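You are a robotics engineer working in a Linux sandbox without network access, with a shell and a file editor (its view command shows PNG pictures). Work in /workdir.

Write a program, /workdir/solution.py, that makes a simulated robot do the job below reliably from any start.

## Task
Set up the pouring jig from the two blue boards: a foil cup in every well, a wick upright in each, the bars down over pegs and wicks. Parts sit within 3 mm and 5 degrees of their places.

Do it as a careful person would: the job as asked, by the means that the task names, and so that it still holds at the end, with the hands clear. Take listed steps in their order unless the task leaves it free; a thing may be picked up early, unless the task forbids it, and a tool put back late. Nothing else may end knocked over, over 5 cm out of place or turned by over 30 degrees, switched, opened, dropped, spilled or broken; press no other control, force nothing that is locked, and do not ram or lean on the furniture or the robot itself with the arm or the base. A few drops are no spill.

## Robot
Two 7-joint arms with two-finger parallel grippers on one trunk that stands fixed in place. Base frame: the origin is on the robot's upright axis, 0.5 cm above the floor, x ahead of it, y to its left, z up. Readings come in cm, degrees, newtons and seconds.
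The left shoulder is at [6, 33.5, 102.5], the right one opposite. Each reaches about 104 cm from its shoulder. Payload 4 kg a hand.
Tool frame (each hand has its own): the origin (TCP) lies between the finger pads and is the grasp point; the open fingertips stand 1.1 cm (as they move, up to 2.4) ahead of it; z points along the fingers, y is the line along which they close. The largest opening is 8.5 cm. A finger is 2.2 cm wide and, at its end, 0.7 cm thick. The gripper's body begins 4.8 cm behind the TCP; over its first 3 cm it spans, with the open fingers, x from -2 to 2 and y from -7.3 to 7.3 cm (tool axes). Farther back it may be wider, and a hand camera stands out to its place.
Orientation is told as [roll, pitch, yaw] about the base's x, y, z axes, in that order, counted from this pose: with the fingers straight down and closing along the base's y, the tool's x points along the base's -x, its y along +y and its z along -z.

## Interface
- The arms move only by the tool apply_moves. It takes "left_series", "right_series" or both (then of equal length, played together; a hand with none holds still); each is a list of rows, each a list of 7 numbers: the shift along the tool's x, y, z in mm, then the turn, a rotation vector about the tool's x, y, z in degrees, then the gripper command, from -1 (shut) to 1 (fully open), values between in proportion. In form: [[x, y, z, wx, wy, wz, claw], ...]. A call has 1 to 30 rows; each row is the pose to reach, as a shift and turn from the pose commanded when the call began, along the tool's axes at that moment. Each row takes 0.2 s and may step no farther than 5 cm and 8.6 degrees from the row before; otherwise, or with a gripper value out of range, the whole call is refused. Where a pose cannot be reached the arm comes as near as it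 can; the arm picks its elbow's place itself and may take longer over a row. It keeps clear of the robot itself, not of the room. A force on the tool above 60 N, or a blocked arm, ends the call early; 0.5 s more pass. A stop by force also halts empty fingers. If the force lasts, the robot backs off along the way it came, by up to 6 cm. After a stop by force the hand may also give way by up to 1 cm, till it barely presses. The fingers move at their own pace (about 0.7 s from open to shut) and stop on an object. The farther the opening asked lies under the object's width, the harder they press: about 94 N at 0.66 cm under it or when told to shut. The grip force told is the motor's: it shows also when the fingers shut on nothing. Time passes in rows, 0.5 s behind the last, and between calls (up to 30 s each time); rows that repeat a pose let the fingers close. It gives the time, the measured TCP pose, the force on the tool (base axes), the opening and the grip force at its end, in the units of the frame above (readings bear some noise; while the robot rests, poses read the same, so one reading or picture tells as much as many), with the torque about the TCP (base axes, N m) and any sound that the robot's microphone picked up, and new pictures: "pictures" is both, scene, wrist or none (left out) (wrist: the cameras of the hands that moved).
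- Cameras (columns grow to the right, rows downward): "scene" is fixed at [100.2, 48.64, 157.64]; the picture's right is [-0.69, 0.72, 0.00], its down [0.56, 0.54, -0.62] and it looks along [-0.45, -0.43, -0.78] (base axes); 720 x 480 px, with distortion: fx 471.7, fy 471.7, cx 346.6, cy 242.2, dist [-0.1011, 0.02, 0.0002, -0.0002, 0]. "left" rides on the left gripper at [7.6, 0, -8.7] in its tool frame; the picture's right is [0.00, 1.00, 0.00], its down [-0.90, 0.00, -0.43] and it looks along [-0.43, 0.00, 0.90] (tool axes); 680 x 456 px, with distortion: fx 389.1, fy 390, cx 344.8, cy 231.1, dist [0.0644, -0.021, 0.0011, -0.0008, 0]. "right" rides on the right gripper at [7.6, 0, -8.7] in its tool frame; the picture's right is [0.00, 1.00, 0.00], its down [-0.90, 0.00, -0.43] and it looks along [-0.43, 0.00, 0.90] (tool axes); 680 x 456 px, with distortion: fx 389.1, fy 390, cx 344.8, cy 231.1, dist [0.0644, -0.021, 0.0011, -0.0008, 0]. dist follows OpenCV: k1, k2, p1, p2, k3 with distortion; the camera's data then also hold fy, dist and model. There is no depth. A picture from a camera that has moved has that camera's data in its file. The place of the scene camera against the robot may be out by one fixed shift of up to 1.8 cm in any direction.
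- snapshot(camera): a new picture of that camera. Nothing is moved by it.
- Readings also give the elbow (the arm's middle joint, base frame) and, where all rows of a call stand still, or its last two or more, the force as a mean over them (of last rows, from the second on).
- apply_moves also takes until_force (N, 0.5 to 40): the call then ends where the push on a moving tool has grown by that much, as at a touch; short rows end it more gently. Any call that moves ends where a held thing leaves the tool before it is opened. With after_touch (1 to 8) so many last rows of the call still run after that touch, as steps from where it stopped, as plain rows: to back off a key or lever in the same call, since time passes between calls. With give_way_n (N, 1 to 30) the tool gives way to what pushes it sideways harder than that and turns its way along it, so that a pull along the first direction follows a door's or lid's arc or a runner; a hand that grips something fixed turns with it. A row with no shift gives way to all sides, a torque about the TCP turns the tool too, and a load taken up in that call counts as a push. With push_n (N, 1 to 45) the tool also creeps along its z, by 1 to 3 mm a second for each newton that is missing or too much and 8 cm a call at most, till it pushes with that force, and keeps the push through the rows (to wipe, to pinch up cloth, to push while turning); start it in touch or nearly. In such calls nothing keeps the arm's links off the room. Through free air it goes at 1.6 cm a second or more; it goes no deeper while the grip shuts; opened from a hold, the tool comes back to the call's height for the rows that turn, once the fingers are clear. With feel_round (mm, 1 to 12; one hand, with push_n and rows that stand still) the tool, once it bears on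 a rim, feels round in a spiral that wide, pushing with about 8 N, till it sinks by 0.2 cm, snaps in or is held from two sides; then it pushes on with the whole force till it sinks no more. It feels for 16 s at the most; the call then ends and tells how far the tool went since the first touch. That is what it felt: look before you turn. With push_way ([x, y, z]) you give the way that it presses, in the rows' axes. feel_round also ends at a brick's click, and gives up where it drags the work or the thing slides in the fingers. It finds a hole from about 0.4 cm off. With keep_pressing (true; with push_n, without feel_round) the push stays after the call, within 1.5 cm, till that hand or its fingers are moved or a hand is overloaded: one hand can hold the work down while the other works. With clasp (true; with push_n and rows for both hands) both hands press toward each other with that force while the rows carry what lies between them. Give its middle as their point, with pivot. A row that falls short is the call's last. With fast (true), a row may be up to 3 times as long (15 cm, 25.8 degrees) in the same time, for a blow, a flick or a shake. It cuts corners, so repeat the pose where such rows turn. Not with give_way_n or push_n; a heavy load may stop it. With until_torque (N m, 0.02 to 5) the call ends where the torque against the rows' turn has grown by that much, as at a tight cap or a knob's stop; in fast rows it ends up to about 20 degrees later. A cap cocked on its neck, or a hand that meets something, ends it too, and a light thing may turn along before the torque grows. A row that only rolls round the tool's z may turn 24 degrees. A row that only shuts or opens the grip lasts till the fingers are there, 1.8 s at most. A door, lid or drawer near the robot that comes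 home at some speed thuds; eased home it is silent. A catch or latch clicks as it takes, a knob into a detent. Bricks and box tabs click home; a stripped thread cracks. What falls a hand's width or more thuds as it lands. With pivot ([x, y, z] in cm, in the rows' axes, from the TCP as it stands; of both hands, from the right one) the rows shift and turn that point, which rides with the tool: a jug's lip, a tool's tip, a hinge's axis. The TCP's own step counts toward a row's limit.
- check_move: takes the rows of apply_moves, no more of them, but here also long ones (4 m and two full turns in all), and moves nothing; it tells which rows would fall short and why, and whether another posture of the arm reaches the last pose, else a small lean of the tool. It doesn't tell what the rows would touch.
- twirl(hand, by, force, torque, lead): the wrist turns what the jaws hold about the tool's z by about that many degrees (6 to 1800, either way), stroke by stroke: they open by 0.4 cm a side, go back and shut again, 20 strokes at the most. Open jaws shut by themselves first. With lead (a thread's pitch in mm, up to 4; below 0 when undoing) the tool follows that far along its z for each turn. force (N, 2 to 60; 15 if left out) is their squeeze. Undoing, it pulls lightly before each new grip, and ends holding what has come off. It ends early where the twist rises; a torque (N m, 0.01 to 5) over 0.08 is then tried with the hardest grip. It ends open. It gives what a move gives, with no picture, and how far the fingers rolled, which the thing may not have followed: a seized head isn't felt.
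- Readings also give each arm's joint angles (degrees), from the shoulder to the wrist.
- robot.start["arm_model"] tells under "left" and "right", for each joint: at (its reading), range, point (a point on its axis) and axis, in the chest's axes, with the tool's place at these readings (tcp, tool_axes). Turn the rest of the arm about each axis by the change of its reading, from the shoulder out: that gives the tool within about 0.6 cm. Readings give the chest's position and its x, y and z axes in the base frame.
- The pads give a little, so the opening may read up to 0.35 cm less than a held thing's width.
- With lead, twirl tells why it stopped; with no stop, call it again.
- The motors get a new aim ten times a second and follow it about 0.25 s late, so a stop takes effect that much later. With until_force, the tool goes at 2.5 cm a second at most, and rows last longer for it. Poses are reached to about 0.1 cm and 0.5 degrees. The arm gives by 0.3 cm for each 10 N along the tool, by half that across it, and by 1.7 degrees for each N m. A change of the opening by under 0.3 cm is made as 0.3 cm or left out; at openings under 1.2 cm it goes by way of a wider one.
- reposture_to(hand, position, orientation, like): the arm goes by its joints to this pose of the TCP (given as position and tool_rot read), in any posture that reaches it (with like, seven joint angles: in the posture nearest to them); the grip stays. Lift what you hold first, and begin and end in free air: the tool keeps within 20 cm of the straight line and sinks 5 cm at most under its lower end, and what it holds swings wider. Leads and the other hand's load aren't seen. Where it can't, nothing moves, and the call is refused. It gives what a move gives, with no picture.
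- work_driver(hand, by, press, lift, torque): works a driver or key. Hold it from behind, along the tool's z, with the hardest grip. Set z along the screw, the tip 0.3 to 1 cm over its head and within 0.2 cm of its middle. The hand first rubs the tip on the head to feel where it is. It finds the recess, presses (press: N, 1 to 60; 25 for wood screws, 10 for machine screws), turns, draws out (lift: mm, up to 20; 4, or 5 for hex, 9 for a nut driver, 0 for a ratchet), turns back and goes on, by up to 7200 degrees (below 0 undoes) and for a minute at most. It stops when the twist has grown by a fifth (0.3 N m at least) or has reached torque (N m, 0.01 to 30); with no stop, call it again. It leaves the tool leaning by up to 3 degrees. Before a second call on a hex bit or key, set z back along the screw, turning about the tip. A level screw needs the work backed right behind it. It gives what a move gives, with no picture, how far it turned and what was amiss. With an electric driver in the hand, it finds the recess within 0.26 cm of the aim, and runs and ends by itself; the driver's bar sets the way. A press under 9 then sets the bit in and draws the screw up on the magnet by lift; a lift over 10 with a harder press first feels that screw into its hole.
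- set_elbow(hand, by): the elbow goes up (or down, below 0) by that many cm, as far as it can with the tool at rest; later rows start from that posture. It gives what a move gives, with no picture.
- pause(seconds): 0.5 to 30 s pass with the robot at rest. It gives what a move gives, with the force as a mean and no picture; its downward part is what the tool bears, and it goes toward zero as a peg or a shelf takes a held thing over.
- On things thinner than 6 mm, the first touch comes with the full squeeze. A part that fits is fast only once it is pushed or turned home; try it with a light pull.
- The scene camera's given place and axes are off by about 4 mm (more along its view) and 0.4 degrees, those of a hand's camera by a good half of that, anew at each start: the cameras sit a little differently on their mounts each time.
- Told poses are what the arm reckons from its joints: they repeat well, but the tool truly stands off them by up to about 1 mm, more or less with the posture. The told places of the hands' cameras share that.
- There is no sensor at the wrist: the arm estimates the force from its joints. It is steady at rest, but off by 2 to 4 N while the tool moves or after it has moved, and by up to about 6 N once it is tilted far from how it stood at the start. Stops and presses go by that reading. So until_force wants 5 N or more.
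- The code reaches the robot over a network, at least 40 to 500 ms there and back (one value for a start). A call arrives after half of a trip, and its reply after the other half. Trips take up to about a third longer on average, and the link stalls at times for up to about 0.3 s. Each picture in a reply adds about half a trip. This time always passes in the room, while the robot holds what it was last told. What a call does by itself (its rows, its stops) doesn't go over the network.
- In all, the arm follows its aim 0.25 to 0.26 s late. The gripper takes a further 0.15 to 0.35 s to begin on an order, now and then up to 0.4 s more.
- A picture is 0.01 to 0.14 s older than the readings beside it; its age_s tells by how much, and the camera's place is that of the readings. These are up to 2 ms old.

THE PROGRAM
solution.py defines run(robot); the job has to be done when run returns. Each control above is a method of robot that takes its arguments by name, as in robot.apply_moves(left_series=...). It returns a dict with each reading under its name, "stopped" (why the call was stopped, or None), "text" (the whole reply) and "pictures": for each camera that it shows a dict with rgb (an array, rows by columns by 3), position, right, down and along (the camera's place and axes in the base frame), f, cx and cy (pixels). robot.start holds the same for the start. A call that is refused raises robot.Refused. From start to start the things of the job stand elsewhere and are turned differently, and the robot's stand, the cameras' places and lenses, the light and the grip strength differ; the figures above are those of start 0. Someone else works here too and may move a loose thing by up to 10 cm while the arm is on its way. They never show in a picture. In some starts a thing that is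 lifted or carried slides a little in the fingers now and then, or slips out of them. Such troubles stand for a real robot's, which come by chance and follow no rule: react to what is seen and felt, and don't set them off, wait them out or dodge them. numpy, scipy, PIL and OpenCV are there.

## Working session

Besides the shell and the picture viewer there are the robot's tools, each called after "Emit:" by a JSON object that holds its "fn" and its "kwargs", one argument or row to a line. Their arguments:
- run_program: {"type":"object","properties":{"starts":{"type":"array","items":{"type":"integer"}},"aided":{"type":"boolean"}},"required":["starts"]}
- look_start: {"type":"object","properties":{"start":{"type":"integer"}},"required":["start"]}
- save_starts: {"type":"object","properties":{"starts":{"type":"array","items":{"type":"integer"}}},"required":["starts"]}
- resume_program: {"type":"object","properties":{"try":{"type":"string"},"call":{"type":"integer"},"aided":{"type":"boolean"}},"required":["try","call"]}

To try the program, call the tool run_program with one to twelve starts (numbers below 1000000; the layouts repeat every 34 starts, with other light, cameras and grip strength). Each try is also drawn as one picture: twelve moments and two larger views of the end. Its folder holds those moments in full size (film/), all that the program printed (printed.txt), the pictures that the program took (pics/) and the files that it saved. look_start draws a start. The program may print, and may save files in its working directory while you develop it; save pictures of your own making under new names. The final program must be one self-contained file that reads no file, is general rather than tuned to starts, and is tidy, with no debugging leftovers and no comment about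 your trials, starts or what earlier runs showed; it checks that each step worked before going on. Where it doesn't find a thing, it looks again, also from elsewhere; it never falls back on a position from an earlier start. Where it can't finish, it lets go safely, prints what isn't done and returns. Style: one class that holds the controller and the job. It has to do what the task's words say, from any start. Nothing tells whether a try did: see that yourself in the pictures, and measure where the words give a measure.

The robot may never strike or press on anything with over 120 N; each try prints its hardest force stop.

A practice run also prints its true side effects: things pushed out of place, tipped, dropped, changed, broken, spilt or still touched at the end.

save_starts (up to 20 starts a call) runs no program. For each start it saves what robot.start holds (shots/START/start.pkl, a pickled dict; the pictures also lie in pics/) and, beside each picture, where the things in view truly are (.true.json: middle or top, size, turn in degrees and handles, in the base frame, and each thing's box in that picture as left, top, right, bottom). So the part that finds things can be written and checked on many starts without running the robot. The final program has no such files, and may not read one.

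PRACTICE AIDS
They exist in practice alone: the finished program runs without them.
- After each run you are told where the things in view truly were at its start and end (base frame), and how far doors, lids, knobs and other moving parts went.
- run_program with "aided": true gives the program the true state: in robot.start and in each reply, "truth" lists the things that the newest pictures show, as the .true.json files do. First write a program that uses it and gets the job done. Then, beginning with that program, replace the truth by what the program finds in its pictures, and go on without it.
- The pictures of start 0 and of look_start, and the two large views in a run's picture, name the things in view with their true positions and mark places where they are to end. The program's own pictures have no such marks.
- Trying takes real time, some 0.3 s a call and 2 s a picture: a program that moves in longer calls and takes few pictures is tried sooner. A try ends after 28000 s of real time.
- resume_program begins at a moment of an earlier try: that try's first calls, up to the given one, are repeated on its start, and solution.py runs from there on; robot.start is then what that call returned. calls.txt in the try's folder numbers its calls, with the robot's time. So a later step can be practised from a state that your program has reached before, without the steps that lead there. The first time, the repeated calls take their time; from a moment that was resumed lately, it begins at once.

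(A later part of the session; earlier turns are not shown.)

```bash
cd /workdir && cat src/p6.py
```

```text
class JigSetter:
    """The controller and the job. One arm works at a time; a step that did not work raises RuntimeError."""

    def __init__(self, robot):
        self.robot, self.state = robot, robot.start
        self.arms = {hand: self.new_arm(hand) for hand in HANDS}
        self.arm = self.arms["left"]
        self.table = TABLE_GUESS
        self.board = {}
        self.loose = {kind.name: [] for kind in KINDS}
        self.seated = {kind.name: {} for kind in KINDS}
        self.astray = []                # wicks that stand off the middle of their cups
        self.rests = []                 # where the bars lay at first
        self.failed = []                # grasps that came to nothing
        self.held = None

    def new_arm(self, hand):
        """What is kept of an arm: its orders, its camera, and the jig's pose as that camera sees it."""
        picture, (position, axes) = self.robot.snapshot(camera=hand)["pictures"][hand], self.pose(hand)
        own = np.stack([picture[k] for k in ("right", "down", "along")], 1)
        camera = Record(told=((picture["position"] - position) @ axes, axes.T @ own), mount=np.zeros(6), grey=0.0)
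        return Record(hand=hand, aim=(position, axes), opening=WIDE_OPEN, camera=camera, jig=None)

    # ------------------------------------------------------------ moving

    def reading(self, name, hand=None):
        return self.state[f"{hand or self.arm.hand}_{name}"]

    def pose(self, hand=None):
        turned = Rotation.from_euler("xyz", self.reading("tool_rot", hand), degrees=True).as_matrix()
        return np.array(self.reading("position", hand), float), turned @ TOLD_ZERO

    def arrived(self):
        (position, axes), (aim, aim_axes) = self.pose(), self.arm.aim
        return np.linalg.norm(position - aim) < 0.2 and np.linalg.norm(axes - aim_axes) < 0.025

    def send(self, poses, **options):
        position, axes = self.arm.aim
        rows = [[*(10 * (p - position) @ axes), *Rotation.from_matrix(axes.T @ a).as_rotvec(degrees=True),
                 2 * self.arm.opening / WIDE_OPEN - 1] for p, a in poses]
        self.state = self.robot.apply_moves(**{self.arm.hand + "_series": np.array(rows).tolist()}, **options)
        self.arm.aim = self.pose() if self.state["stopped"] else poses[-1]

    def follow(self, poses, **options):
        """Runs the hand through these poses, one a row; tells whether it got to the last."""
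        for first in range(0, len(poses), 21):
            self.send(poses[first:first + 21], **options)
            if not self.arrived():
                self.send([self.arm.aim] * 2)
            if self.state["stopped"] or not self.arrived():
                self.arm.aim = self.pose()
                return False
        return True

    def path(self, *legs):
        """The rows from the present pose through these legs (pose, cm a row), with one more to settle."""
        poses = [self.arm.aim]
        for pose, pace in legs:
            poses += path_between(self.arm.hand, poses[-1], pose, pace)
        return poses[1:] + poses[-1:]

    def raised(self, pose, more=0.0):
        """The pose, lifted till the hand and what it holds are over the pegs."""
        floor = self.table + SAFE_HEIGHT + more + (self.held.kind.hang if self.held else 0.0)
        return shifted(pose, UP * max(floor - lowest(pose, 2.0), 0.0))

    def head_for(self, pose):
        """Goes to a pose, or right over it, without ever coming below the safe height; tells if it got there."""
        hand, pose = self.arm.hand, self.raised(pose)
        for attempt in range(3):
            if attempt == 1:
                self.unwind(pose)
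            way = [in_reach(hand, self.raised(p)) for p in self.path((pose, 3.0 if self.held else 4.0))[:-2]]
            there = self.follow(self.path(*[(p, 4.8) for p in way + [pose]]))
            self.check_hold()
            wound_up = np.abs(self.reading("joint angles")[:5:2]).max() > 110
            if there and (attempt or self.held or not wound_up):
                return True
        return False

    def travel(self, pose):
        if not self.head_for(pose):
            raise RuntimeError(f"the {self.arm.hand} hand did not get where it was sent")

    def unwind(self, pose):
        """Rises, then goes by the joints to a place high over that pose, with the elbow up and the wrist plain."""
        hand = self.arm.hand
        self.follow(self.path((self.raised(self.arm.aim, 12.0), 3.0)))
        position = SHOULDER[hand] + turn(UP, heading(pose[0] - SHOULDER[hand])) @ WRIST_ALOFT + WRIST_BACK * pose[1][:, 2]
        orientation = Rotation.from_matrix(pose[1] @ TOLD_ZERO).as_euler("xyz", degrees=True)
        with suppress(self.robot.Refused):
            self.state = self.robot.reposture_to(hand=hand, position=position.tolist(), orientation=orientation.tolist(),
                                                 like=plain_joints(hand, pose).tolist())
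        print("unwind", hand, np.round(self.pose()[0] - position), np.round(self.reading("joint angles"))) if self.arm.jig is not None else 0  # DEBUG
        self.arm.aim = self.pose()

    def rise(self):
        for _ in range(2):
            if self.follow(self.path((self.raised(self.arm.aim), 1.2))):
                return

    def grip(self, opening):
        self.arm.opening = opening
        self.follow([self.arm.aim])

    def park(self):
        shoulder = SHOULDER[self.arm.hand]
        azimuth = 40 * np.sign(shoulder[1])
        self.travel((shoulder + turn(UP, azimuth) @ [50, 0, 6], tool_axes(azimuth, 5)))

    def use(self, hand):
        """Makes that arm the one at work, with the other out of its way."""
        if hand != self.arm.hand:
            self.park()
            self.arm = self.arms[hand]
        if self.arm.jig is not None:
            self.table = self.arm.jig[2]

    # ------------------------------------------------------------ looking

    def picture(self):
        picture = self.robot.snapshot(camera=self.arm.hand)["pictures"][self.arm.hand]
        return make_view(picture, self.reading("gripper_width"), self.arm.camera)

    def look(self, middle, stations):
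        """Pictures of a place from stations (aim outward, aim to the left, distance, tilts, spin)."""
        self.arm.opening = self.arm.opening if self.held else WIDE_OPEN
        middle, views = np.array([*middle[:2], self.table + 1.5]), []
        outward = turn(UP, heading(middle - SHOULDER[self.arm.hand]))
        for ahead, aside, *station in stations:
            pose = view_pose(self.arm.hand, middle + outward @ [ahead, aside, 0], *station)
            if pose is not None:
                self.head_for(pose)
                views.append(self.picture())
        if not views:
            raise RuntimeError(f"a place is too far for the {self.arm.hand} camera")
        return views

    def find_jig(self, views):
        """Searches these views for the jig, then looks at it from right above."""
        pose = search_jig(views, self.table, (66, 0), (30, 45))
        if pose is not None:
            views = self.look(pose, OVERHEAD_STATIONS)
            pose = search_jig(views[:1], self.table, pose, (24, 24))
        if pose is None:
            raise RuntimeError("the jig is not in sight")
        return pose, views

    def get_bearings(self, ahead):
        """Finds the table, the jig and the boards, and learns how each camera truly sits."""
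        over = {}
        for hand in HANDS:
            self.use(hand)
            over[hand] = self.look([ahead, 0.8 * SHOULDER[hand][1]], [(0, 0, 44, 0, 0, 0)])
        for hand in reversed(HANDS):
            self.use(hand)
            pose, views = self.find_jig(over["left"] + over["right"])
            self.arm.jig = calibrate(views + self.look(pose, CALIBRATION_STATIONS), pose, self.arm.camera)
            if self.arm.jig is None:
                raise RuntimeError("the pictures of the jig do not agree")
            self.table = self.arm.jig[2]
        views = [mounted(view, self.arms[hand].camera.mount) for hand in HANDS for view in over[hand]]
        boards = [search_board(views, self.table, (64, SHOULDER[hand][1]), (32, 45), BOARD_HALF[hand]) for hand in HANDS]
        if any(board is None for board in boards):
            raise RuntimeError("a blue board is not in sight")
        self.board = dict(zip(HANDS, boards))

    def track_jig(self, views):
        """Brings the jig's pose up to date; where it has been moved, finds it anew and tells so."""
        before = self.arm.jig
        pose, found = fit_jig(views, before)
        moved = not found
        if moved:
            pose, views = self.find_jig(self.look(before, [(-3, 0, 40, 0, 0, 0)]))
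            pose, found = fit_jig(views, np.r_[pose[:2], before[2], pose[3]], (0.8, 0.5, 0.25))
            pose[3] = before[3] + wrap(pose[3] - before[3], 180)
        if not found:
            raise RuntimeError("the jig is not in sight")
        self.arm.jig = pose
        return moved

    def seat(self, kind, index):
        """A part of that kind as it is to end up."""
        return thing_at(placed(self.arm.jig, [*kind.seats[index], kind.level]), turn(UP, self.arm.jig[3] + 90))

    def empty(self, kind):
        return [index for index in range(len(kind.seats)) if index not in self.seated[kind.name]]

    def inspect(self):
        """Looks at the jig from all sides, and notes which seats hold a part that sits right."""
        views = self.look(self.arm.jig, JIG_STATIONS)
        if self.track_jig(views):
            views = self.look(self.arm.jig, JIG_STATIONS)
        self.astray = []
        for kind in reversed(KINDS):
            for index in range(len(kind.seats)):
                self.check_seat(kind, index, views)
        return views

    def check_seat(self, kind, index, views):
        """Notes and tells whether a part sits right in that seat. One view alone gives a rough check."""
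        seat, rough = self.seat(kind, index), len(views) == 1
        covered = kind is WICK and index // 2 in self.seated["bar"]
        if kind is WICK and not rough:
            part = fit_tip(views, seat) if covered else search_cup_floor(views, seat)
        else:
            part = kind.fit(views, seat)
        print("sits", kind.name, index, len(views), np.round(part.middle - seat.middle, 2), round(tilt_of(part.axis), 1), round(part.score, 2))  # DEBUG
        self.seated[kind.name].pop(index, None)
        if part.score > (0.25 if rough else 0.45):
            if distance(part, seat) < kind.slack + 0.1 * (rough or covered) and tilt_of(part.axis) < 5 + 5 * rough:
                self.seated[kind.name][index] = part
            elif kind is WICK:
                self.astray.append(thing_at(part.middle, part.axes))
        return index in self.seated[kind.name]

    def search(self, kind, views, middle, half):
        """The parts of that kind in an area. Wicks are also sought in the cups, and told from the pegs."""
        parts = kind.search(views, self.table, middle, half)
        if kind is not WICK:
            return parts
        parts += [search_toppled(views, cup) for cup in self.seated["cup"].values()
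                  if (np.abs(cup.middle[:2] - middle[:2]) < half).all()]
        pegs = placed(self.arm.jig, PEGS)
        return [part for part in best_apart(parts, 0.62, 0.9)
                if np.linalg.norm((pegs - part.middle)[:, :2], axis=1).min() > 0.7 * part.axis[2]]

    def survey(self, kind, views):
        """Finds the loose parts on and round the board and the jig; looks farther where some are missing."""
        board, jig = self.board[kind.hand], self.arm.jig
        for stations, margin in ((BOARD_STATIONS, 11), (WIDE_STATIONS, 18)):
            views = views + self.look(board, stations)
            for each in [kind] + [BAR] * (kind is WICK):
                found = self.search(each, views, (board + jig) / 2, np.abs(board - jig)[:2] / 2 + 12 + margin)
                self.loose[each.name] = [
                    part for part in best_apart(found + self.astray * (each is WICK), 0.0, 0.9)
                    if min(gaps(part.middle[None], solid)[0] for solid in self.furniture()[1:]) < margin
                    and all(distance(part, other) > 1.2 for other in self.seated[each.name].values())]
            print("survey", kind.name, [(np.round(p.middle, 1).tolist(), round(tilt_of(p.axis)), round(float(p.score), 2)) for p in self.loose[kind.name]])  # DEBUG
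            if sum(part.score > 0.75 for part in self.loose[kind.name]) >= len(self.empty(kind)):
                break
        self.rests = self.rests or [thing_at(bar.middle, bar.axes) for bar in self.loose["bar"]]

    def forget(self, kind, part):
        self.loose[kind.name] = [p for p in self.loose[kind.name] if p is not part]
        self.seated[kind.name] = {i: p for i, p in self.seated[kind.name].items() if p is not part}

    # ------------------------------------------------------------ choosing grasps

    def furniture(self):
        """The table, the jig and the two boards."""
        jig = self.arm.jig
        return [block(jig[:3] - 10 * UP, np.eye(3), (200, 200, 10)), slab(jig, JIG_HALF, JIG_TOP)] + [
            slab(np.r_[pose[:2], self.table, pose[3]], BOARD_HALF[side], BOARD_TOP) for side, pose in self.board.items()]

    def obstacles(self, but):
        """The pegs, and all parts but one."""
        solids = [tube(peg, UP, 0.0, (0.25, PEG_TOP)) for peg in placed(self.arm.jig, PEGS * [1, 1, 0])]
        for kind in KINDS:
            for part in self.loose[kind.name] + list(self.seated[kind.name].values()):
                if part is not but:
                    solids += kind.solids(part)
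        return solids

    def failures_at(self, point):
        return [axes for position, axes in self.failed if np.linalg.norm((point - position)[:2]) < 2.5]

    def doubt(self, pose):
        """What it costs to try a grasp again that is like one that failed."""
        return sum(2.0 * max(1 - np.linalg.norm(pose[1] - axes), 0) for axes in self.failures_at(pose[0]))

    def best_pose(self, hand, options, opening, solids):
        return cheapest(hand, [(cost + self.doubt(pose), pose) for cost, pose in options], opening, solids)

    def plan_transfer(self, hand, kind, part, goal):
        """The best plan for taking a part and setting it down at goal, or None."""
        solids, plans = self.furniture() + self.obstacles(part), []
        for grip in kind.grips:
            take_cost, take = self.best_pose(hand, grip_poses(kind, part, grip), kind.opening, solids)
            put_cost, put = self.best_pose(hand, grip_poses(kind, goal, grip), kind.release, solids)
            plans.append((take_cost + put_cost, Record(take=take, opening=kind.opening, put=put)))
        return least(plans)[1]

    def plan_seating(self, kind, part, seat):
        """The pose, near the present one, that brings the held part from where it is into its seat."""
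        turns = [seat.axes @ turn(UP, azimuth) @ part.axes.T for azimuth in kind.azimuths]
        options = [(10 * np.linalg.norm(rotation - np.eye(3)),
                    carried(self.pose(), part.middle, rotation, seat.middle + kind.drop * UP)) for rotation in turns]
        pose = cheapest(self.arm.hand, options, kind.release, self.furniture() + self.obstacles(None), 0.25)[1]
        if pose is None:
            raise RuntimeError(f"the {kind.name} cannot be seated as it is held")
        return pose

    def free_spots(self, but):
        """Places on the working arm's board that are far from all else."""
        board, half = self.board[self.arm.hand], BOARD_HALF[self.arm.hand]
        grid = level_grid([0, 0, BOARD_TOP], half - 3, 0.5).reshape(-1, 3)
        spots = placed(np.r_[board[:2], self.table, board[3]], grid)
        room = np.min([gaps(spots + 1.5 * UP, solid) for solid in self.obstacles(but)], 0)
        return peaks(room, spots, min(4.0, room.max() - 0.1), 5.0, 4)

    def plan_righting(self, wick, opening):
        """A plan for taking a lying wick and standing it up, or else for laying it down handier; or None."""
        hand, solids = self.arm.hand, self.furniture() + self.obstacles(wick)
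        spots, plans = self.free_spots(wick), []
        for lean in np.r_[np.arange(20, 150, 7.5), -np.arange(20, 150, 7.5)]:
            options = [option for option in crossing_poses(wick, lean) if tilt_of(-option[1][1][:, 2]) < 63]
            take_cost, take = self.best_pose(hand, options, opening, solids + wick_solids(wick)[1:])
            if take:
                take = sunk(take, solids[:4])
                options = standing_poses(wick, take, lean, spots) + laying_poses(hand, wick, take, spots)
                put_cost, put = cheapest(hand, options, WICK.release, solids)
                plans.append((take_cost + put_cost, Record(take=take, opening=opening, put=put)))
        take_cost, take = self.best_pose(hand, tab_poses(wick), opening, solids)
        if take:
            put_cost, put = cheapest(hand, laying_poses(hand, wick, take, spots), WICK.release, solids)
            plans.append((3 + take_cost + put_cost, Record(take=take, opening=opening, put=put)))
        print("righting", round(least(plans)[0], 1), opening, round(take_cost, 1), [(round(tilt_of(-p[1][:, 2])), round(twist_of(hand, p))) for q in [least(plans)[1]] if q for p in (q.take, q.put)])  # DEBUG
        return least(plans)[1]

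    # ------------------------------------------------------------ taking and placing

    def measure(self, kind, part):
        """Brings a part's place up to date from close by; tells False where a doubtful part proves to be none."""
        views = self.look(part.middle, CLOSE_STATIONS)
        found = self.search(kind, views, part.middle, (kind.span, kind.span))
        if not lies(kind, part):
            found += best_apart([kind.fit(views, part)], 0.45 if kind is WICK else 0.75, 0.0)
        found = [p for p in found if distance(p, part) < 1.5]
        if found:
            vars(part).update(vars(max(found, key=lambda p: p.score - distance(p, part) / 3)))
        elif part.score > 0.8 or not lies(kind, part):
            raise RuntimeError(f"a {kind.name} is not where it was seen")
        return bool(found)

    def approach(self, kind, part, pose):
        """Goes over a part and makes sure that it is still there."""
        self.travel(pose)
        again = kind.fit([self.picture()], part)
        print("approach", kind.name, np.round(part.middle, 2), round(part.score, 2), np.round(again.middle - part.middle, 2), round(again.score, 2), round(tilt_of(-pose[1][:, 2])))  # DEBUG
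        if again.score < 0.35 or distance(again, part) > 1.0:
            raise RuntimeError(f"a {kind.name} has been moved")

    def take(self, kind, pose, opening):
        """Goes down round a part, grips it and lifts it."""
        closing = pose[1][:, 1]
        near = shifted(pose, 1.5 * (UP - closing[2] * closing))
        self.grip(opening)
        self.follow(self.path((self.raised(near), 1.0), (near, 0.5), (pose, 0.3)), until_force=8)
        if np.linalg.norm(self.pose()[0] - pose[0]) > 0.3:
            raise RuntimeError(f"something is in the way beside a {kind.name}")
        self.close_on(kind)
        self.held = Record(kind=kind, taken=self.pose())
        self.check_hold()
        self.rise()
        self.check_hold()

    def close_on(self, kind):
        """Grips a part. On a foil cup the fingers come in by tiny steps, at most one past their first touch."""
        if kind is not CUP:
            return self.grip(max(kind.width - 0.6, 0.0))
        forces = [0.0]
        for opening in (3.83, 3.79, 3.75, 3.72, 3.69):
            if self.arm.opening < opening + 0.35:
                self.grip(opening + 0.4)
            self.grip(opening)
            forces.append(self.squeeze())
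            if forces[-1] > 3 * FELT or forces[-2] > FELT:
                break
        if max(forces) < FELT:
            raise RuntimeError("the fingers found no cup")

    def squeeze(self):
        """The grip force as a mean of several readings, in which even a light touch shows."""
        forces = [self.reading("grip_force")]
        while len(forces) < 4 and sum(forces) < 1.2:
            self.state = self.robot.pause(seconds=0.5)
            forces.append(self.reading("grip_force"))
        return np.mean(forces)

    def check_hold(self):
        if self.held:
            kind = self.held.kind
            if "left the" in (self.state["stopped"] or "") or not 0.4 < self.reading("gripper_width") / kind.width < 2:
                self.held = None
                raise RuntimeError(f"the {kind.name} is not in the fingers")

    def put(self, pose):
        """Lowers what is held to that pose, lets go and rises clear."""
        kind, near = self.held.kind, shifted(pose, 0.7 * UP)
        self.travel(pose)
        if self.follow(self.path((near, kind.pace)), until_force=kind.push) or self.pose()[0][2] < near[0][2] + 0.5:
            self.follow(self.path((pose, 0.2)) + [pose], until_force=7)
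        self.check_hold()
        print("put", kind.name, np.round(self.pose()[0] - pose[0], 2), self.reading("wrist_force"))  # DEBUG
        if self.pose()[0][2] > near[0][2] + 0.2:
            raise RuntimeError(f"a {kind.name} caught on something on its way down")
        self.held = None
        self.grip(kind.release)
        self.rise()

    def fetch(self, kind, part, make_plan):
        """Measures a part, plans, takes it and carries it over the pose for setting it down.

        Gives that pose, or None where there is no plan.
        """
        self.failed.append((part.middle, np.zeros((3, 3))))
        plan = self.measure(kind, part) and make_plan()
        if not plan:
            return None
        self.failed[-1] = part.middle, plan.take[1]
        self.approach(kind, part, plan.take)
        self.take(kind, plan.take, plan.opening)
        self.travel(plan.put)
        return plan.put

    def transfer(self, kind, part, goal):
        """Brings a part to the place that goal() gives; tells whether a way to do so was found."""
        if not self.fetch(kind, part, lambda: self.plan_transfer(self.arm.hand, kind, part, goal())):
            return False
        self.forget(kind, part)
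        view, over = self.picture(), self.pose()
        print("held", kind.name, np.round(riding(part, self.held.taken, over).middle, 2).tolist(), np.round(riding(part, self.held.taken, over).axes, 4).tolist())  # DEBUG
        part = slid(kind, view, between_pads(riding(part, self.held.taken, over), over))
        print("slid", np.round(part.middle, 2), round(tilt_of(part.axis), 1), round(part.score, 2))  # DEBUG
        if part.score < 0.5:
            self.held = self.held if self.squeeze() > FELT else None
            raise RuntimeError(f"the {kind.name} is not in the fingers as it was taken")
        jig, found = fit_jig([view], self.arm.jig)
        if not found or np.abs(placed(jig, PEGS) - placed(self.arm.jig, PEGS)).max() > 0.2:
            self.track_jig(self.look(self.arm.jig, OVERHEAD_STATIONS))
        self.put(self.plan_seating(kind, riding(between_pads(part, over), over, self.pose()), goal()))
        return True

    def stand_up(self, wick):
        """Stands a lying wick up on the board, if need be after laying it down handier; tells whether it stands."""
        for _ in range(3):
            pose = self.fetch(WICK, wick, lambda: (self.plan_righting(wick, WICK.opening)
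                                                   or self.plan_righting(wick, NARROW_OPEN)))
            if pose is None:
                break
            after = riding(wick, self.held.taken, pose)
            self.put(pose)
            self.failed.pop()
            vars(wick).update(vars(wick_on(foot_of(after), UP if tilt_of(after.axis) < 30 else after.axis, 1.0)))
            if not lies(WICK, wick):
                return True
        return False

    def lay_flat(self, bar):
        """Takes a bar that lies on its edge by its faces and tips it over on the board; tells whether it did."""
        def make_plan():
            level, tipping = thing_at(bar.middle, axes_along(bar.axes[:, 0])), np.clip(-roll_of(bar), -40, 40)
            for spot, yaw in product(self.free_spots(bar), self.board["right"][3] + np.array([90, -90])):
                goal = thing_at(spot + 2.0 * UP, turn(UP, yaw) @ turn([1, 0, 0], tipping))
                plan = self.plan_transfer(self.arm.hand, BAR_ON_EDGE, level, goal)
                if plan and roll_of(riding(bar, plan.take, plan.put)) ** 2 < roll_of(bar) ** 2:
                    return plan
        self.forget(BAR, bar)
        pose = self.fetch(BAR_ON_EDGE, bar, make_plan)
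        if pose:
            after = riding(bar, self.held.taken, pose)
            self.put(pose)
            vars(bar).update(vars(thing_at(after.middle - 1.55 * UP, axes_along(after.axes[:, 0]))))
        return bool(pose)

    def let_go(self):
        """Puts back what the hand still holds, and leaves it open over the pegs."""
        if not self.held and self.arm.opening < WIDE_OPEN:
            self.grip(min(self.reading("gripper_width") + 0.5, WIDE_OPEN))
        self.rise()
        if self.held:
            with suppress(RuntimeError):
                self.travel(self.held.taken)
                self.put(shifted(self.held.taken, 0.1 * UP))
        if self.held:
            kind, self.held = self.held.kind, None
            self.grip(kind.release)
        self.rise()

    # ------------------------------------------------------------ the job

    def serve(self, kind, index):
        """Fills a seat with the handiest part; tells whether there was one that this arm can bring there.

        For a seat that the arm on the parts' side cannot reach, the other arm may also take a seated part.
        """
        seat, jig = self.seat(kind, index), self.furniture()[1]
        reaches = {hand: self.plan_transfer(hand, kind, seat, seat) for hand in {kind.hand, self.arm.hand}}
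        if not reaches[self.arm.hand]:
            return False

        def bother(part):
            return (len(self.failures_at(part.middle)) + lies(kind, part) + 30 * max(0.78 - part.score, 0)
                    - 5 * (gaps(part.middle[None] - 2.5 * UP, jig)[0] < 0.5) + min(distance(part, seat), 5) - part.score / 2)
        spare = [] if reaches[kind.hand] else list(self.seated[kind.name].values())
        parts = [p for p in sorted(self.loose[kind.name], key=bother) + spare if len(self.failures_at(p.middle)) < 6]
        set_right = self.stand_up if kind is WICK else self.lay_flat
        if not any((not lies(kind, part) or set_right(part))
                   and self.transfer(kind, part, lambda: self.seat(kind, index)) for part in parts):
            return False
        self.grip(WIDE_OPEN)
        if not self.check_seat(kind, index, [self.picture()]):
            raise RuntimeError(f"a {kind.name} does not seem to sit right")
        self.failed.pop()
        return True

    def uncover(self, kind):
        """Takes back a bar that lies over a seat whose cup or wick is not right; tells whether there was one."""
        seats = np.reshape([self.seat(kind, index).middle for index in self.empty(kind)], (-1, 3))
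        bars = [bar for bar in self.loose["bar"] + list(self.seated["bar"].values())
                if any(gaps(seats, bar_solids(bar)[0]) < CUP_RADIUS) and len(self.failures_at(bar.middle)) < 2]
        rests = [rest for rest in self.rests if all(distance(rest, bar) > 2.5 for bar in self.loose["bar"])]
        return any(self.transfer(BAR, bar, lambda: rest) for bar, rest in product(bars, rests))

    def fill(self, kind):
        """Serves the empty seats: first where a loose part is near, then from far to near. Tells if all were."""
        def order(index):
            seat = self.seat(kind, index)
            return (min([distance(part, seat) for part in self.loose[kind.name]] + [4.0]),
                    -np.linalg.norm(seat.middle - SHOULDER[self.arm.hand]))
        return all([self.serve(kind, index) for index in sorted(self.empty(kind), key=order)])

    def work(self):
        """Inspects the jig and fills its lowest unfinished layer, over and over, till all is seen to sit right."""
        most, setbacks, helping = 0, 0, False
        while setbacks < 10:
            try:
                if not self.board:
                    self.get_bearings((62, 70, 54)[setbacks % 3])
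                views = self.inspect()
                kind = next((kind for kind in KINDS if self.empty(kind)), None)
                if kind is None:
                    return
                count = sum(len(seats) for seats in self.seated.values())
                most, setbacks = max(most, count), 0 if count > most else setbacks
                if (self.arm.hand == kind.hand) == helping:
                    self.use(HANDS[self.arm.hand == "left"])
                    views = self.inspect()
                self.survey(kind, views)
                if kind is BAR or not self.uncover(kind):
                    helping = not self.fill(kind) and not helping
            except RuntimeError as mishap:
                print(f"Looking again: {mishap}.")
                self.let_go()
            setbacks += 1

    def run(self):
        try:
            self.work()
        except (RuntimeError, self.robot.Refused) as trouble:
            print(f"Giving up: {trouble}.")
            self.let_go()
        with suppress(RuntimeError):
            self.park()
        for kind in KINDS:
            if self.empty(kind):
                print(f"Not done: {len(self.empty(kind))} of the {len(kind.seats)} {kind.name}s are not in place.")


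def run(robot):
    JigSetter(robot).run()
```

```bash
cd /workdir && cat src/p5.py && cat src/p4.py
```

```text
# ---------------------------------------------------------------- planning the hand's poses

def tool_axes(azimuth, lean):
    """Fingers that lean toward that azimuth, with the camera on top (underneath for a lean below 0)."""
    return turn(UP, azimuth) @ turn([0, -1, 0], lean) @ DOWN


def twist_of(hand, pose):
    """How far the hand is turned from having its camera on the side away from the shoulder."""
    m = pose[1] @ DOWN
    return wrap(heading([m[0, 0] + m[1, 1], m[1, 0] - m[0, 1]]) - heading(pose[0] - SHOULDER[hand]))


def plain_joints(hand, pose):
    """Roughly the joint angles for a pose with the elbow up and the wrist not flipped."""
    side = -np.sign(SHOULDER[hand][1])
    return np.array([side * heading(pose[0] - SHOULDER[hand]), 25, 0, 75, 0, 60, side * twist_of(hand, pose)])


def wrist_of(hand, pose):
    """The wrist's centre, counted from the shoulder."""
    return pose[0] - WRIST_BACK * pose[1][:, 2] - SHOULDER[hand]


def in_reach(hand, pose):
    """The pose, shifted on the level if the wrist is too near the shoulder or too far from it."""
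    wrist = wrist_of(hand, pose)
    out = np.hypot(*wrist[:2])
    limits = np.sqrt(np.maximum(np.square([WRIST_NEAR, WRIST_FAR + 1.0]) - wrist[2] ** 2, 0))
    return shifted(pose, (np.clip(out, *limits) / out - 1) * wrist * [1, 1, 0])


def strain(hand, pose, leeway=0.0):
    """How awkward a pose is for the arm; infinite where it is out of reach."""
    wrist = wrist_of(hand, pose)
    far, twist = np.linalg.norm(wrist), abs(twist_of(hand, pose))
    if not WRIST_NEAR < far < WRIST_FAR + leeway or twist > 135 + 4 * leeway:
        return np.inf
    droop = np.degrees(np.arccos((FOREARM ** 2 + far ** 2 - UPPER_ARM ** 2) / (2 * FOREARM * far)))
    forearm = turn(UP, heading(wrist)) @ turn([0, 1, 0], tilt_of(wrist) + droop)
    fingers = forearm.T @ pose[1][:, 2]
    if tilt_of(fingers) > 108 + 2 * leeway:
        return np.inf
    return 0.6 * (twist / 135) ** 2 + 0.12 * max(far - 69, 0) + 3.0 * max(0.4 - fingers[0], 0)


def view_pose(hand, point, distance, out, side, spin):
    """The pose from which the camera sees a point, tilted outward and sideways about as asked."""
    options = []
    for extra in np.arange(-20.0, 60.0, 2.5):
        camera = (turn(UP, heading(point - SHOULDER[hand])) @ turn([0, -1, 0], out + extra)
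                  @ turn([1, 0, 0], side) @ turn(UP, spin))
        axes = camera @ tool_axes(0, CAMERA_TILT)
        pose = point + distance * camera[:, 2] - axes @ CAMERA_AT, axes
        options.append((strain(hand, pose) + abs(extra) / 25, pose))
    return least(options)[1]


@cache
def hand_points(opening):
    """Points on the hand's surface in the tool frame, and the margin that each stands for."""
    boxes = [(box, 1.5) for box in HAND_BOXES]
    for (x, y0, y1, z0, z1), step in zip(finger_boxes(opening), (0.3, 0.5, 1.0, 1.5)):
        boxes += [((-x, x, side * y0, side * y1, z0, z1), step) for side in (-1, 1)]
    points, margins = [], []
    for box, step in boxes:
        ends = np.reshape(box, (3, 2))
        grid = np.array(list(product(*(np.linspace(a, b, int(abs(b - a) / step) + 2) for a, b in ends))))
        grid = grid[np.isclose(grid[..., None], ends).any((1, 2))]
        points.append(grid)
        margins.append(np.full(len(grid), 0.6 * (step - 0.3)))
    return np.concatenate(points), np.concatenate(margins)


def block(middle, axes, half):
    return Record(middle=middle, axes=axes, half=np.array(half), radius=None)


def tube(middle, axis, radius, half):
    """A ring of that radius about an axis; half holds its half width and half height."""
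    return Record(middle=middle, axes=swing(axis), half=np.array(half), radius=radius)


def slab(pose, half, top):
    return block(pose[:3], turn(UP, pose[3]), [*half, top])


def cup_solids(cup):
    return [tube(cup.middle, cup.axis, CUP_RADIUS - 0.06, (0.06, CUP_HEIGHT / 2))]


def wick_solids(wick):
    return [tube(wick.middle, wick.axis, 0.0, (0.15, WICK_LENGTH / 2)), tube(foot_of(wick), wick.axis, 0.0, (TAB_RADIUS, 0.1))]


def bar_solids(bar):
    return [block(bar.middle - 0.4 * UP, bar.axes, BAR_HALF + [0, 0, 0.4])]


def gaps(points, solid):
    local = np.abs((points - solid.middle) @ solid.axes)
    if solid.radius is not None:
        local = np.stack([np.abs(np.hypot(local[:, 0], local[:, 1]) - solid.radius), local[:, 2]], 1)
    beyond = local - solid.half
    return np.linalg.norm(np.maximum(beyond, 0), axis=1) + np.minimum(beyond.max(1), 0)


def crowding(pose, opening, solids, leeway):
    """What the narrow gaps round the hand cost; infinite where the hand would touch."""
    points, margins = hand_points(opening)
    points = pose[0] + points @ pose[1].T
    low = points[:, 2] < points[:, 2].min() + SAFE_HEIGHT
    room = np.array([(gaps(points[low], solid) - margins[low]).min() for solid in solids])
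    return np.inf if room.min() < 0.02 - leeway else 5.0 * (np.maximum(0.6 - room, 0) ** 2).sum()


def least(options):
    """The cheapest of options (cost, what); what is None where all cost infinitely much."""
    return min([(np.inf, None)] + options, key=lambda option: option[0])


def cheapest(hand, options, opening, solids, leeway=0.0):
    """Of options (cost, pose), the one that costs least with the arm's strain and the crowding added."""
    best = np.inf, None
    for cost, pose in sorted(((cost + strain(hand, pose, 3 * leeway), pose) for cost, pose in options), key=lambda o: o[0]):
        if cost >= best[0]:
            break
        best = least([best, (cost + crowding(pose, opening, solids, leeway), pose)])
    return best


def lowest(pose, opening):
    points, margins = hand_points(opening)
    return pose[0][2] + (points @ pose[1][2] - margins).min()


def sunk(pose, surfaces):
    """The pose lowered till the shut fingers just touch a surface, if that takes under 4 mm."""
    points = pose[0] + hand_points(0.0)[0] @ pose[1].T
    depths = [d for d in np.arange(0.0, 0.4, 0.02) if min(gaps(points - d * UP, s).min() for s in surfaces) < 0.02]
    return shifted(pose, -min(depths, default=0.0) * UP)


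def tips_at(point, axes, opening):
    """The pose with the middle of the finger tips at that point."""
    return point - axes[:, 2] * tip_ahead(opening), axes


def shifted(pose, shift):
    return pose[0] + shift, pose[1]


def carried(pose, point, rotation, goal):
    """The pose after a point that rides with the hand has been turned about and brought to goal."""
    return goal + rotation @ (pose[0] - point), rotation @ pose[1]


def riding(part, before, after):
    """A held part after the hand has gone from one pose to another."""
    return thing_at(*carried((part.middle, part.axes), before[0], after[1] @ before[1].T, after[0]))


def between_pads(part, pose):
    """A held part as the pads centre and align it: with its y along theirs."""
    closing = pose[1][:, 1]
    way = unit(np.cross(closing, part.axis))
    return thing_at(part.middle - closing * ((part.middle - pose[0]) @ closing),
                    np.stack([way, closing, np.cross(way, closing)], 1), part.score)


def slid(kind, view, part):
    """A held part as that view shows it, wherever it may have slid or turned to between the pads."""
    way, closing, _ = part.axes.T
    fits = [kind.fit([view], thing_at(part.middle + shift * way, turn(closing, pitch) @ part.axes), held=True)
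            for shift, pitch in product(np.linspace(-1.6, 1.6, 11), kind.pitches)]
    return max(fits, key=lambda f: f.score - distance(f, part) / 15 - min(1.3 * np.linalg.norm(f.axis - part.axis), 0.27),
               default=part)


def path_between(hand, start, end, pace):
    """Poses a row apart, on which the wrist never winds past its stop and level things stay level."""
    spin = (twist_of(hand, end) - twist_of(hand, start)
            + wrap(heading(end[0] - SHOULDER[hand]) - heading(start[0] - SHOULDER[hand])))
    rest = Rotation.from_matrix(start[1].T @ turn(UP, -spin) @ end[1]).as_rotvec(degrees=True)
    count = int(max(np.linalg.norm(end[0] - start[0]) / pace, (abs(spin) + np.linalg.norm(rest)) / 8.2)) + 1
    return [(start[0] + part * (end[0] - start[0]), turn(UP, part * spin) @ start[1] @ turn(rest, part))
            for part in np.arange(1, count + 1) / count]


def grip_poses(kind, thing, grip):
    """Options (cost, pose), all round a thing, for holding it with that grip."""
    cost, lean, ahead, height = grip
    return [(cost / 2, tips_at(thing.middle + thing.axes @ turn(UP, azimuth) @ [ahead, 0, height],
                               thing.axes @ tool_axes(azimuth, lean), kind.width)) for azimuth in kind.azimuths]


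def crossing_poses(wick, lean):
    """Options (cost, pose) for pinching a lying wick with the fingers at that angle to its stem."""
    options = []
    for roll, along, depth in product((0, -8, 8, -16, 16), np.arange(1.0, 3.3, 0.3), (0.6, 0.3, 0.22, 0.15)):
        axes = wick.axes @ tool_axes(heading(wick.axis) + roll + 180 * (lean < 0), lean)
        through = unit(axes[:, 2] - (axes[:, 2] @ wick.axis) * wick.axis)
        corner = 1.1 * np.clip(axes[:, 0] @ through / 0.3, -1, 1) * axes[:, 0]
        options.append((abs(roll) / 12 + 0.08 / depth ** 2 + 2 * max(along - 2.6, 0),
                        tips_at(foot_of(wick) + along * wick.axis + depth * through - corner, axes, 0.0)))
    return options


def tab_poses(wick):
    """Options (cost, pose) for pinching a lying wick's tab by its faces, over the stem or beside it."""
    options = []
    places = [(x, 0, -0.27) for x in np.linspace(-0.9, 0.9, 7)] + list(product((-1.37, 1.37), [0], (0.15, 0.4)))
    for side, lean, place in product((-90, 90), range(-45, 46, 15), places):
        axes = levelling(wick, 90).T @ tool_axes(heading(wick.axis) + side, lean)
        options.append((abs(lean) / 30 + abs(place[0]), tips_at(foot_of(wick) + axes @ place, axes, 0.0)))
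    return options


def levelling(wick, tilt):
    """The shortest turn that brings a wick to that tilt."""
    return turn(unit(np.cross(UP, wick.axis)), tilt - tilt_of(wick.axis))


def standing_poses(wick, take, lean, spots):
    """Options (cost, pose) for standing a wick, pinched at that angle to its stem, on one of the spots."""
    options = []
    for spot, azimuth, slant in product(spots, range(0, 360, 15), (0, 10, 20)):
        rotation = turn(UP, azimuth) @ wick.axes.T @ turn(take[1][:, 1], -slant * np.sign(lean))
        goal = spot + UP * (0.15 + TAB_RADIUS * np.sin(np.radians(slant)))
        options.append(((slant / 20) ** 2 + (abs(lean) - slant) / 30, carried(take, foot_of(wick), rotation, goal)))
    return options


def laying_poses(hand, wick, take, spots):
    """Options (cost, pose) for laying a wick on one of the spots, turned so that it is easy to take again."""
    options = []
    for spot, azimuth in product(spots, range(0, 360, 15)):
        rotation = turn(UP, azimuth) @ levelling(wick, LYING_TILT)
        retake = tips_at(spot, tool_axes(heading(-rotation @ wick.axis), 56), 0.0)
        options.append((8 + 2 * strain(hand, retake), carried(take, wick.middle, rotation, spot + 0.7 * UP)))
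    return options


# How each kind of part is found and held. A grip is (cost, lean, and the finger tips' place from
# the part's middle: ahead and up). Level is the height of a seated part's middle.
CUP = Record(name="cup", hand="left", search=search_cups, fit=fit_cup, solids=cup_solids,
             width=3.85, opening=4.6, release=4.3, hang=1.0, azimuths=range(0, 360, 10),
             grips=[(abs(lean - 20) / 15, lean, 0.0, 1.1 * np.sin(np.radians(lean)) - 0.25) for lean in (10, 20, 30, 40)],
             seats=WELLS[:, :2], level=WELL_FLOOR + CUP_HEIGHT / 2, drop=0.12, slack=0.28, span=5.0, pitches=range(-24, 25, 12), pace=0.5, push=8)
WICK = Record(name="wick", hand="right", search=search_wicks, fit=fit_wick, solids=wick_solids,
              width=0.2, opening=1.3, release=1.3, hang=2.6, azimuths=range(0, 360, 15),
              grips=[(abs(lean - 10) / 20, lean, 0.0, 0.6 + lean / 200) for lean in (0, 10, 20, 30, 38, 46)],
              seats=WELLS[:, :2], level=CUP_FLOOR + WICK_LENGTH / 2, drop=0.03, slack=0.2, span=3.0, pitches=(), pace=0.5, push=8)
BAR = Record(name="bar", hand="right", search=search_bars, fit=fit_bar, solids=bar_solids,
             width=1.8, opening=2.6, release=2.6, hang=0.6, azimuths=(0, 180),
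             grips=[(abs(lean - 20) / 20 + abs(ahead) / 2, lean, ahead, 1.1 * np.sin(np.radians(lean)) - 0.37)
                    for lean in (10, 20, 30, 38, 46) for ahead in (0.0, -1.5, -3.0, -6.0, 6.0)],
             seats=np.array([(a, 0.0) for a in COLUMNS]), level=WELL_FLOOR + CUP_HEIGHT + BAR_HALF[2], drop=0.15, slack=0.28, span=8.0, pitches=(-8, 0, 8), pace=0.2, push=28)
BAR_ON_EDGE = Record(**{**vars(BAR), "width": 1.2, "release": 3.4, "hang": 1.0})
KINDS = (CUP, WICK, BAR)


def roll_of(bar):
    return np.degrees(np.arctan2(bar.axes[2, 1], bar.axes[2, 2]))


def lies(kind, part):
    """Whether a part has fallen over, so that it cannot be seated straight away."""
    return tilt_of(part.axis) > 10 if kind is WICK else kind is not CUP and abs(roll_of(part)) > 30


# ---------------------------------------------------------------- finding bars

def axes_along(way):
    """The axes of a bar that lies along that way with its holes upright."""
    across = unit(np.cross(UP, way))
    return np.stack([unit(way), across, np.cross(unit(way), across)], 1)


def fit_bar(views, bar, held=False):
    """Refines a bar's pose by the edges of its top; the score is the part of them that agrees."""
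    middle, axes = bar.middle, bar.axes
    points, normals = outline(BAR_HALF, BAR_HALF[2], 0.6)
    spokes = circle(UP, 20)
    points = np.concatenate([points] + [r * spokes + [x, 0, BAR_HALF[2]] for x, r in zip(BAR_HOLES, HOLE_RADII)])
    tangents = np.cross(UP, np.concatenate([normals] + [spokes] * 4))

    def moved(x):
        return middle + axes @ x[:3], axes @ Rotation.from_rotvec(x[3:] / BAR_HALF[0]).as_matrix()
    for reach in (0.25, 0.15, 0.1):
        marks = [find_edges(v, middle + points @ axes.T, tangents @ axes.T, reach) for v in views]

        def misses(x):
            centre, turned = moved(x)
            return np.concatenate([((project(v, centre + points @ turned.T) - pixels) * across).sum(1)[good]
                                   * 16 / max(scale_at(v, middle), 16) for v, (pixels, across, good) in zip(views, marks)])
        middle, axes = moved(robust_fit(misses, np.zeros(6), 0.6, [1, 1, 1 + 30 * held, 1000, 1, 1]))
    seen = sum(in_sight(v, middle + points @ axes.T).sum() for v in views)
    return thing_at(middle, axes, (np.abs(misses(np.zeros(6))) < 1.3).sum() / max(seen, 60))


def search_bars(views, table, middle, half):
    """All loose bars in that area: four dark holes in a row."""
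    scales = [scale_at(v, np.array([*middle[:2], table + 2.0])) for v in views]
    dark = [np.clip(-band(v.log[..., 0], 0.4 * scale) / 0.4, 0, 1.5) for v, scale in zip(views, scales)]
    grids = np.array([level_grid([*middle[:2], table + z], half, 0.15) for z in np.arange(0.65, 4.6, 0.4)])
    agree = np.array([agreement(views, dark, grid) for grid in grids])
    holes = peaks(agree.max(0), np.take_along_axis(grids, agree.argmax(0)[None, ..., None], 0)[0], 0.35, 1.2, 60)
    guesses = []
    for (one, other), (a, b) in product(permutations(holes, 2), ((0, 3), (0, 2))):
        if abs(np.linalg.norm(other - one) - BAR_HOLES[b] + BAR_HOLES[a]) < 0.25:
            way = unit(other - one)
            row = one + np.outer(np.subtract(BAR_HOLES, BAR_HOLES[a]), way)
            score = np.sqrt(agreement(views, dark, row)).mean() - agreement(views, dark, np.r_[row + way, row - way]).mean()
            guesses.append(thing_at(row.mean(0), axes_along(way), score))
    fits, bars = [], []
    for guess in best_apart(guesses, 0.55, 0.5)[:24]:
        for roll in (0, -22, 22):
            axes = guess.axes @ turn([1, 0, 0], roll)
            if not (roll and any(fit.score > 0.85 and distance(fit, guess) < 1.5 for fit in fits)):
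                fits.append(fit_bar(views, thing_at(guess.middle - 0.2 * axes[:, 2], axes)))
    for bar in best_apart(fits, 0.6, 0.0):
        if all((np.abs((bar.middle - other.middle) @ other.axes) > 1.5 * BAR_HALF).any() for other in bars):
            bars.append(bar)
    return bars


def search_lanes(views, jig):
    """What looks most like a bar that has fallen on its edge between two columns of cups, by its narrow top."""
    lane, aside, along, yaw, roll = np.mgrid[-5.8:5.9:5.8, -0.6:0.65:0.1, -5:6, -4:5, -30:31:15].reshape(5, -1)
    middles = placed(jig, np.stack([lane + aside, along, JIG_TOP + BAR_HALF[1] + np.abs(roll) / 250], 1))
    axes = Rotation.from_euler("xz", np.stack([roll, jig[3] + 90 + yaw], 1), degrees=True).as_matrix()
    sides = np.array(list(product(np.linspace(-6.4, 6.4, 12), (-1, 1), [BAR_HALF[1]])))
    ends = np.array(list(product((-1, 1), (-0.2, 0.0, 0.2), [BAR_HALF[1]])))
    inner, outer = (middles[:, None] + np.r_[sides * [1, y, 1], ends * [x, 1, 1]] @ axes.swapaxes(1, 2)
                    for x, y in ((6.4, 0.33), (7.6, 0.57)))
    scores, seen = 0.0, 1.0
    for view in views:
        top, beside = (sample(view.log, project(view, points)) for points in (inner, outer))
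        even = np.linalg.norm(top - np.median(top, 1, keepdims=True), axis=2) < 0.25
        free = in_sight(view, inner)
        scores += (np.minimum(np.linalg.norm(top - beside, axis=2) / 0.25, 1) * even * free).sum(1)
        seen += free.sum(1)
    best = (scores / seen).argmax()
    return thing_at(middles[best], axes[best], (scores / seen)[best])
```

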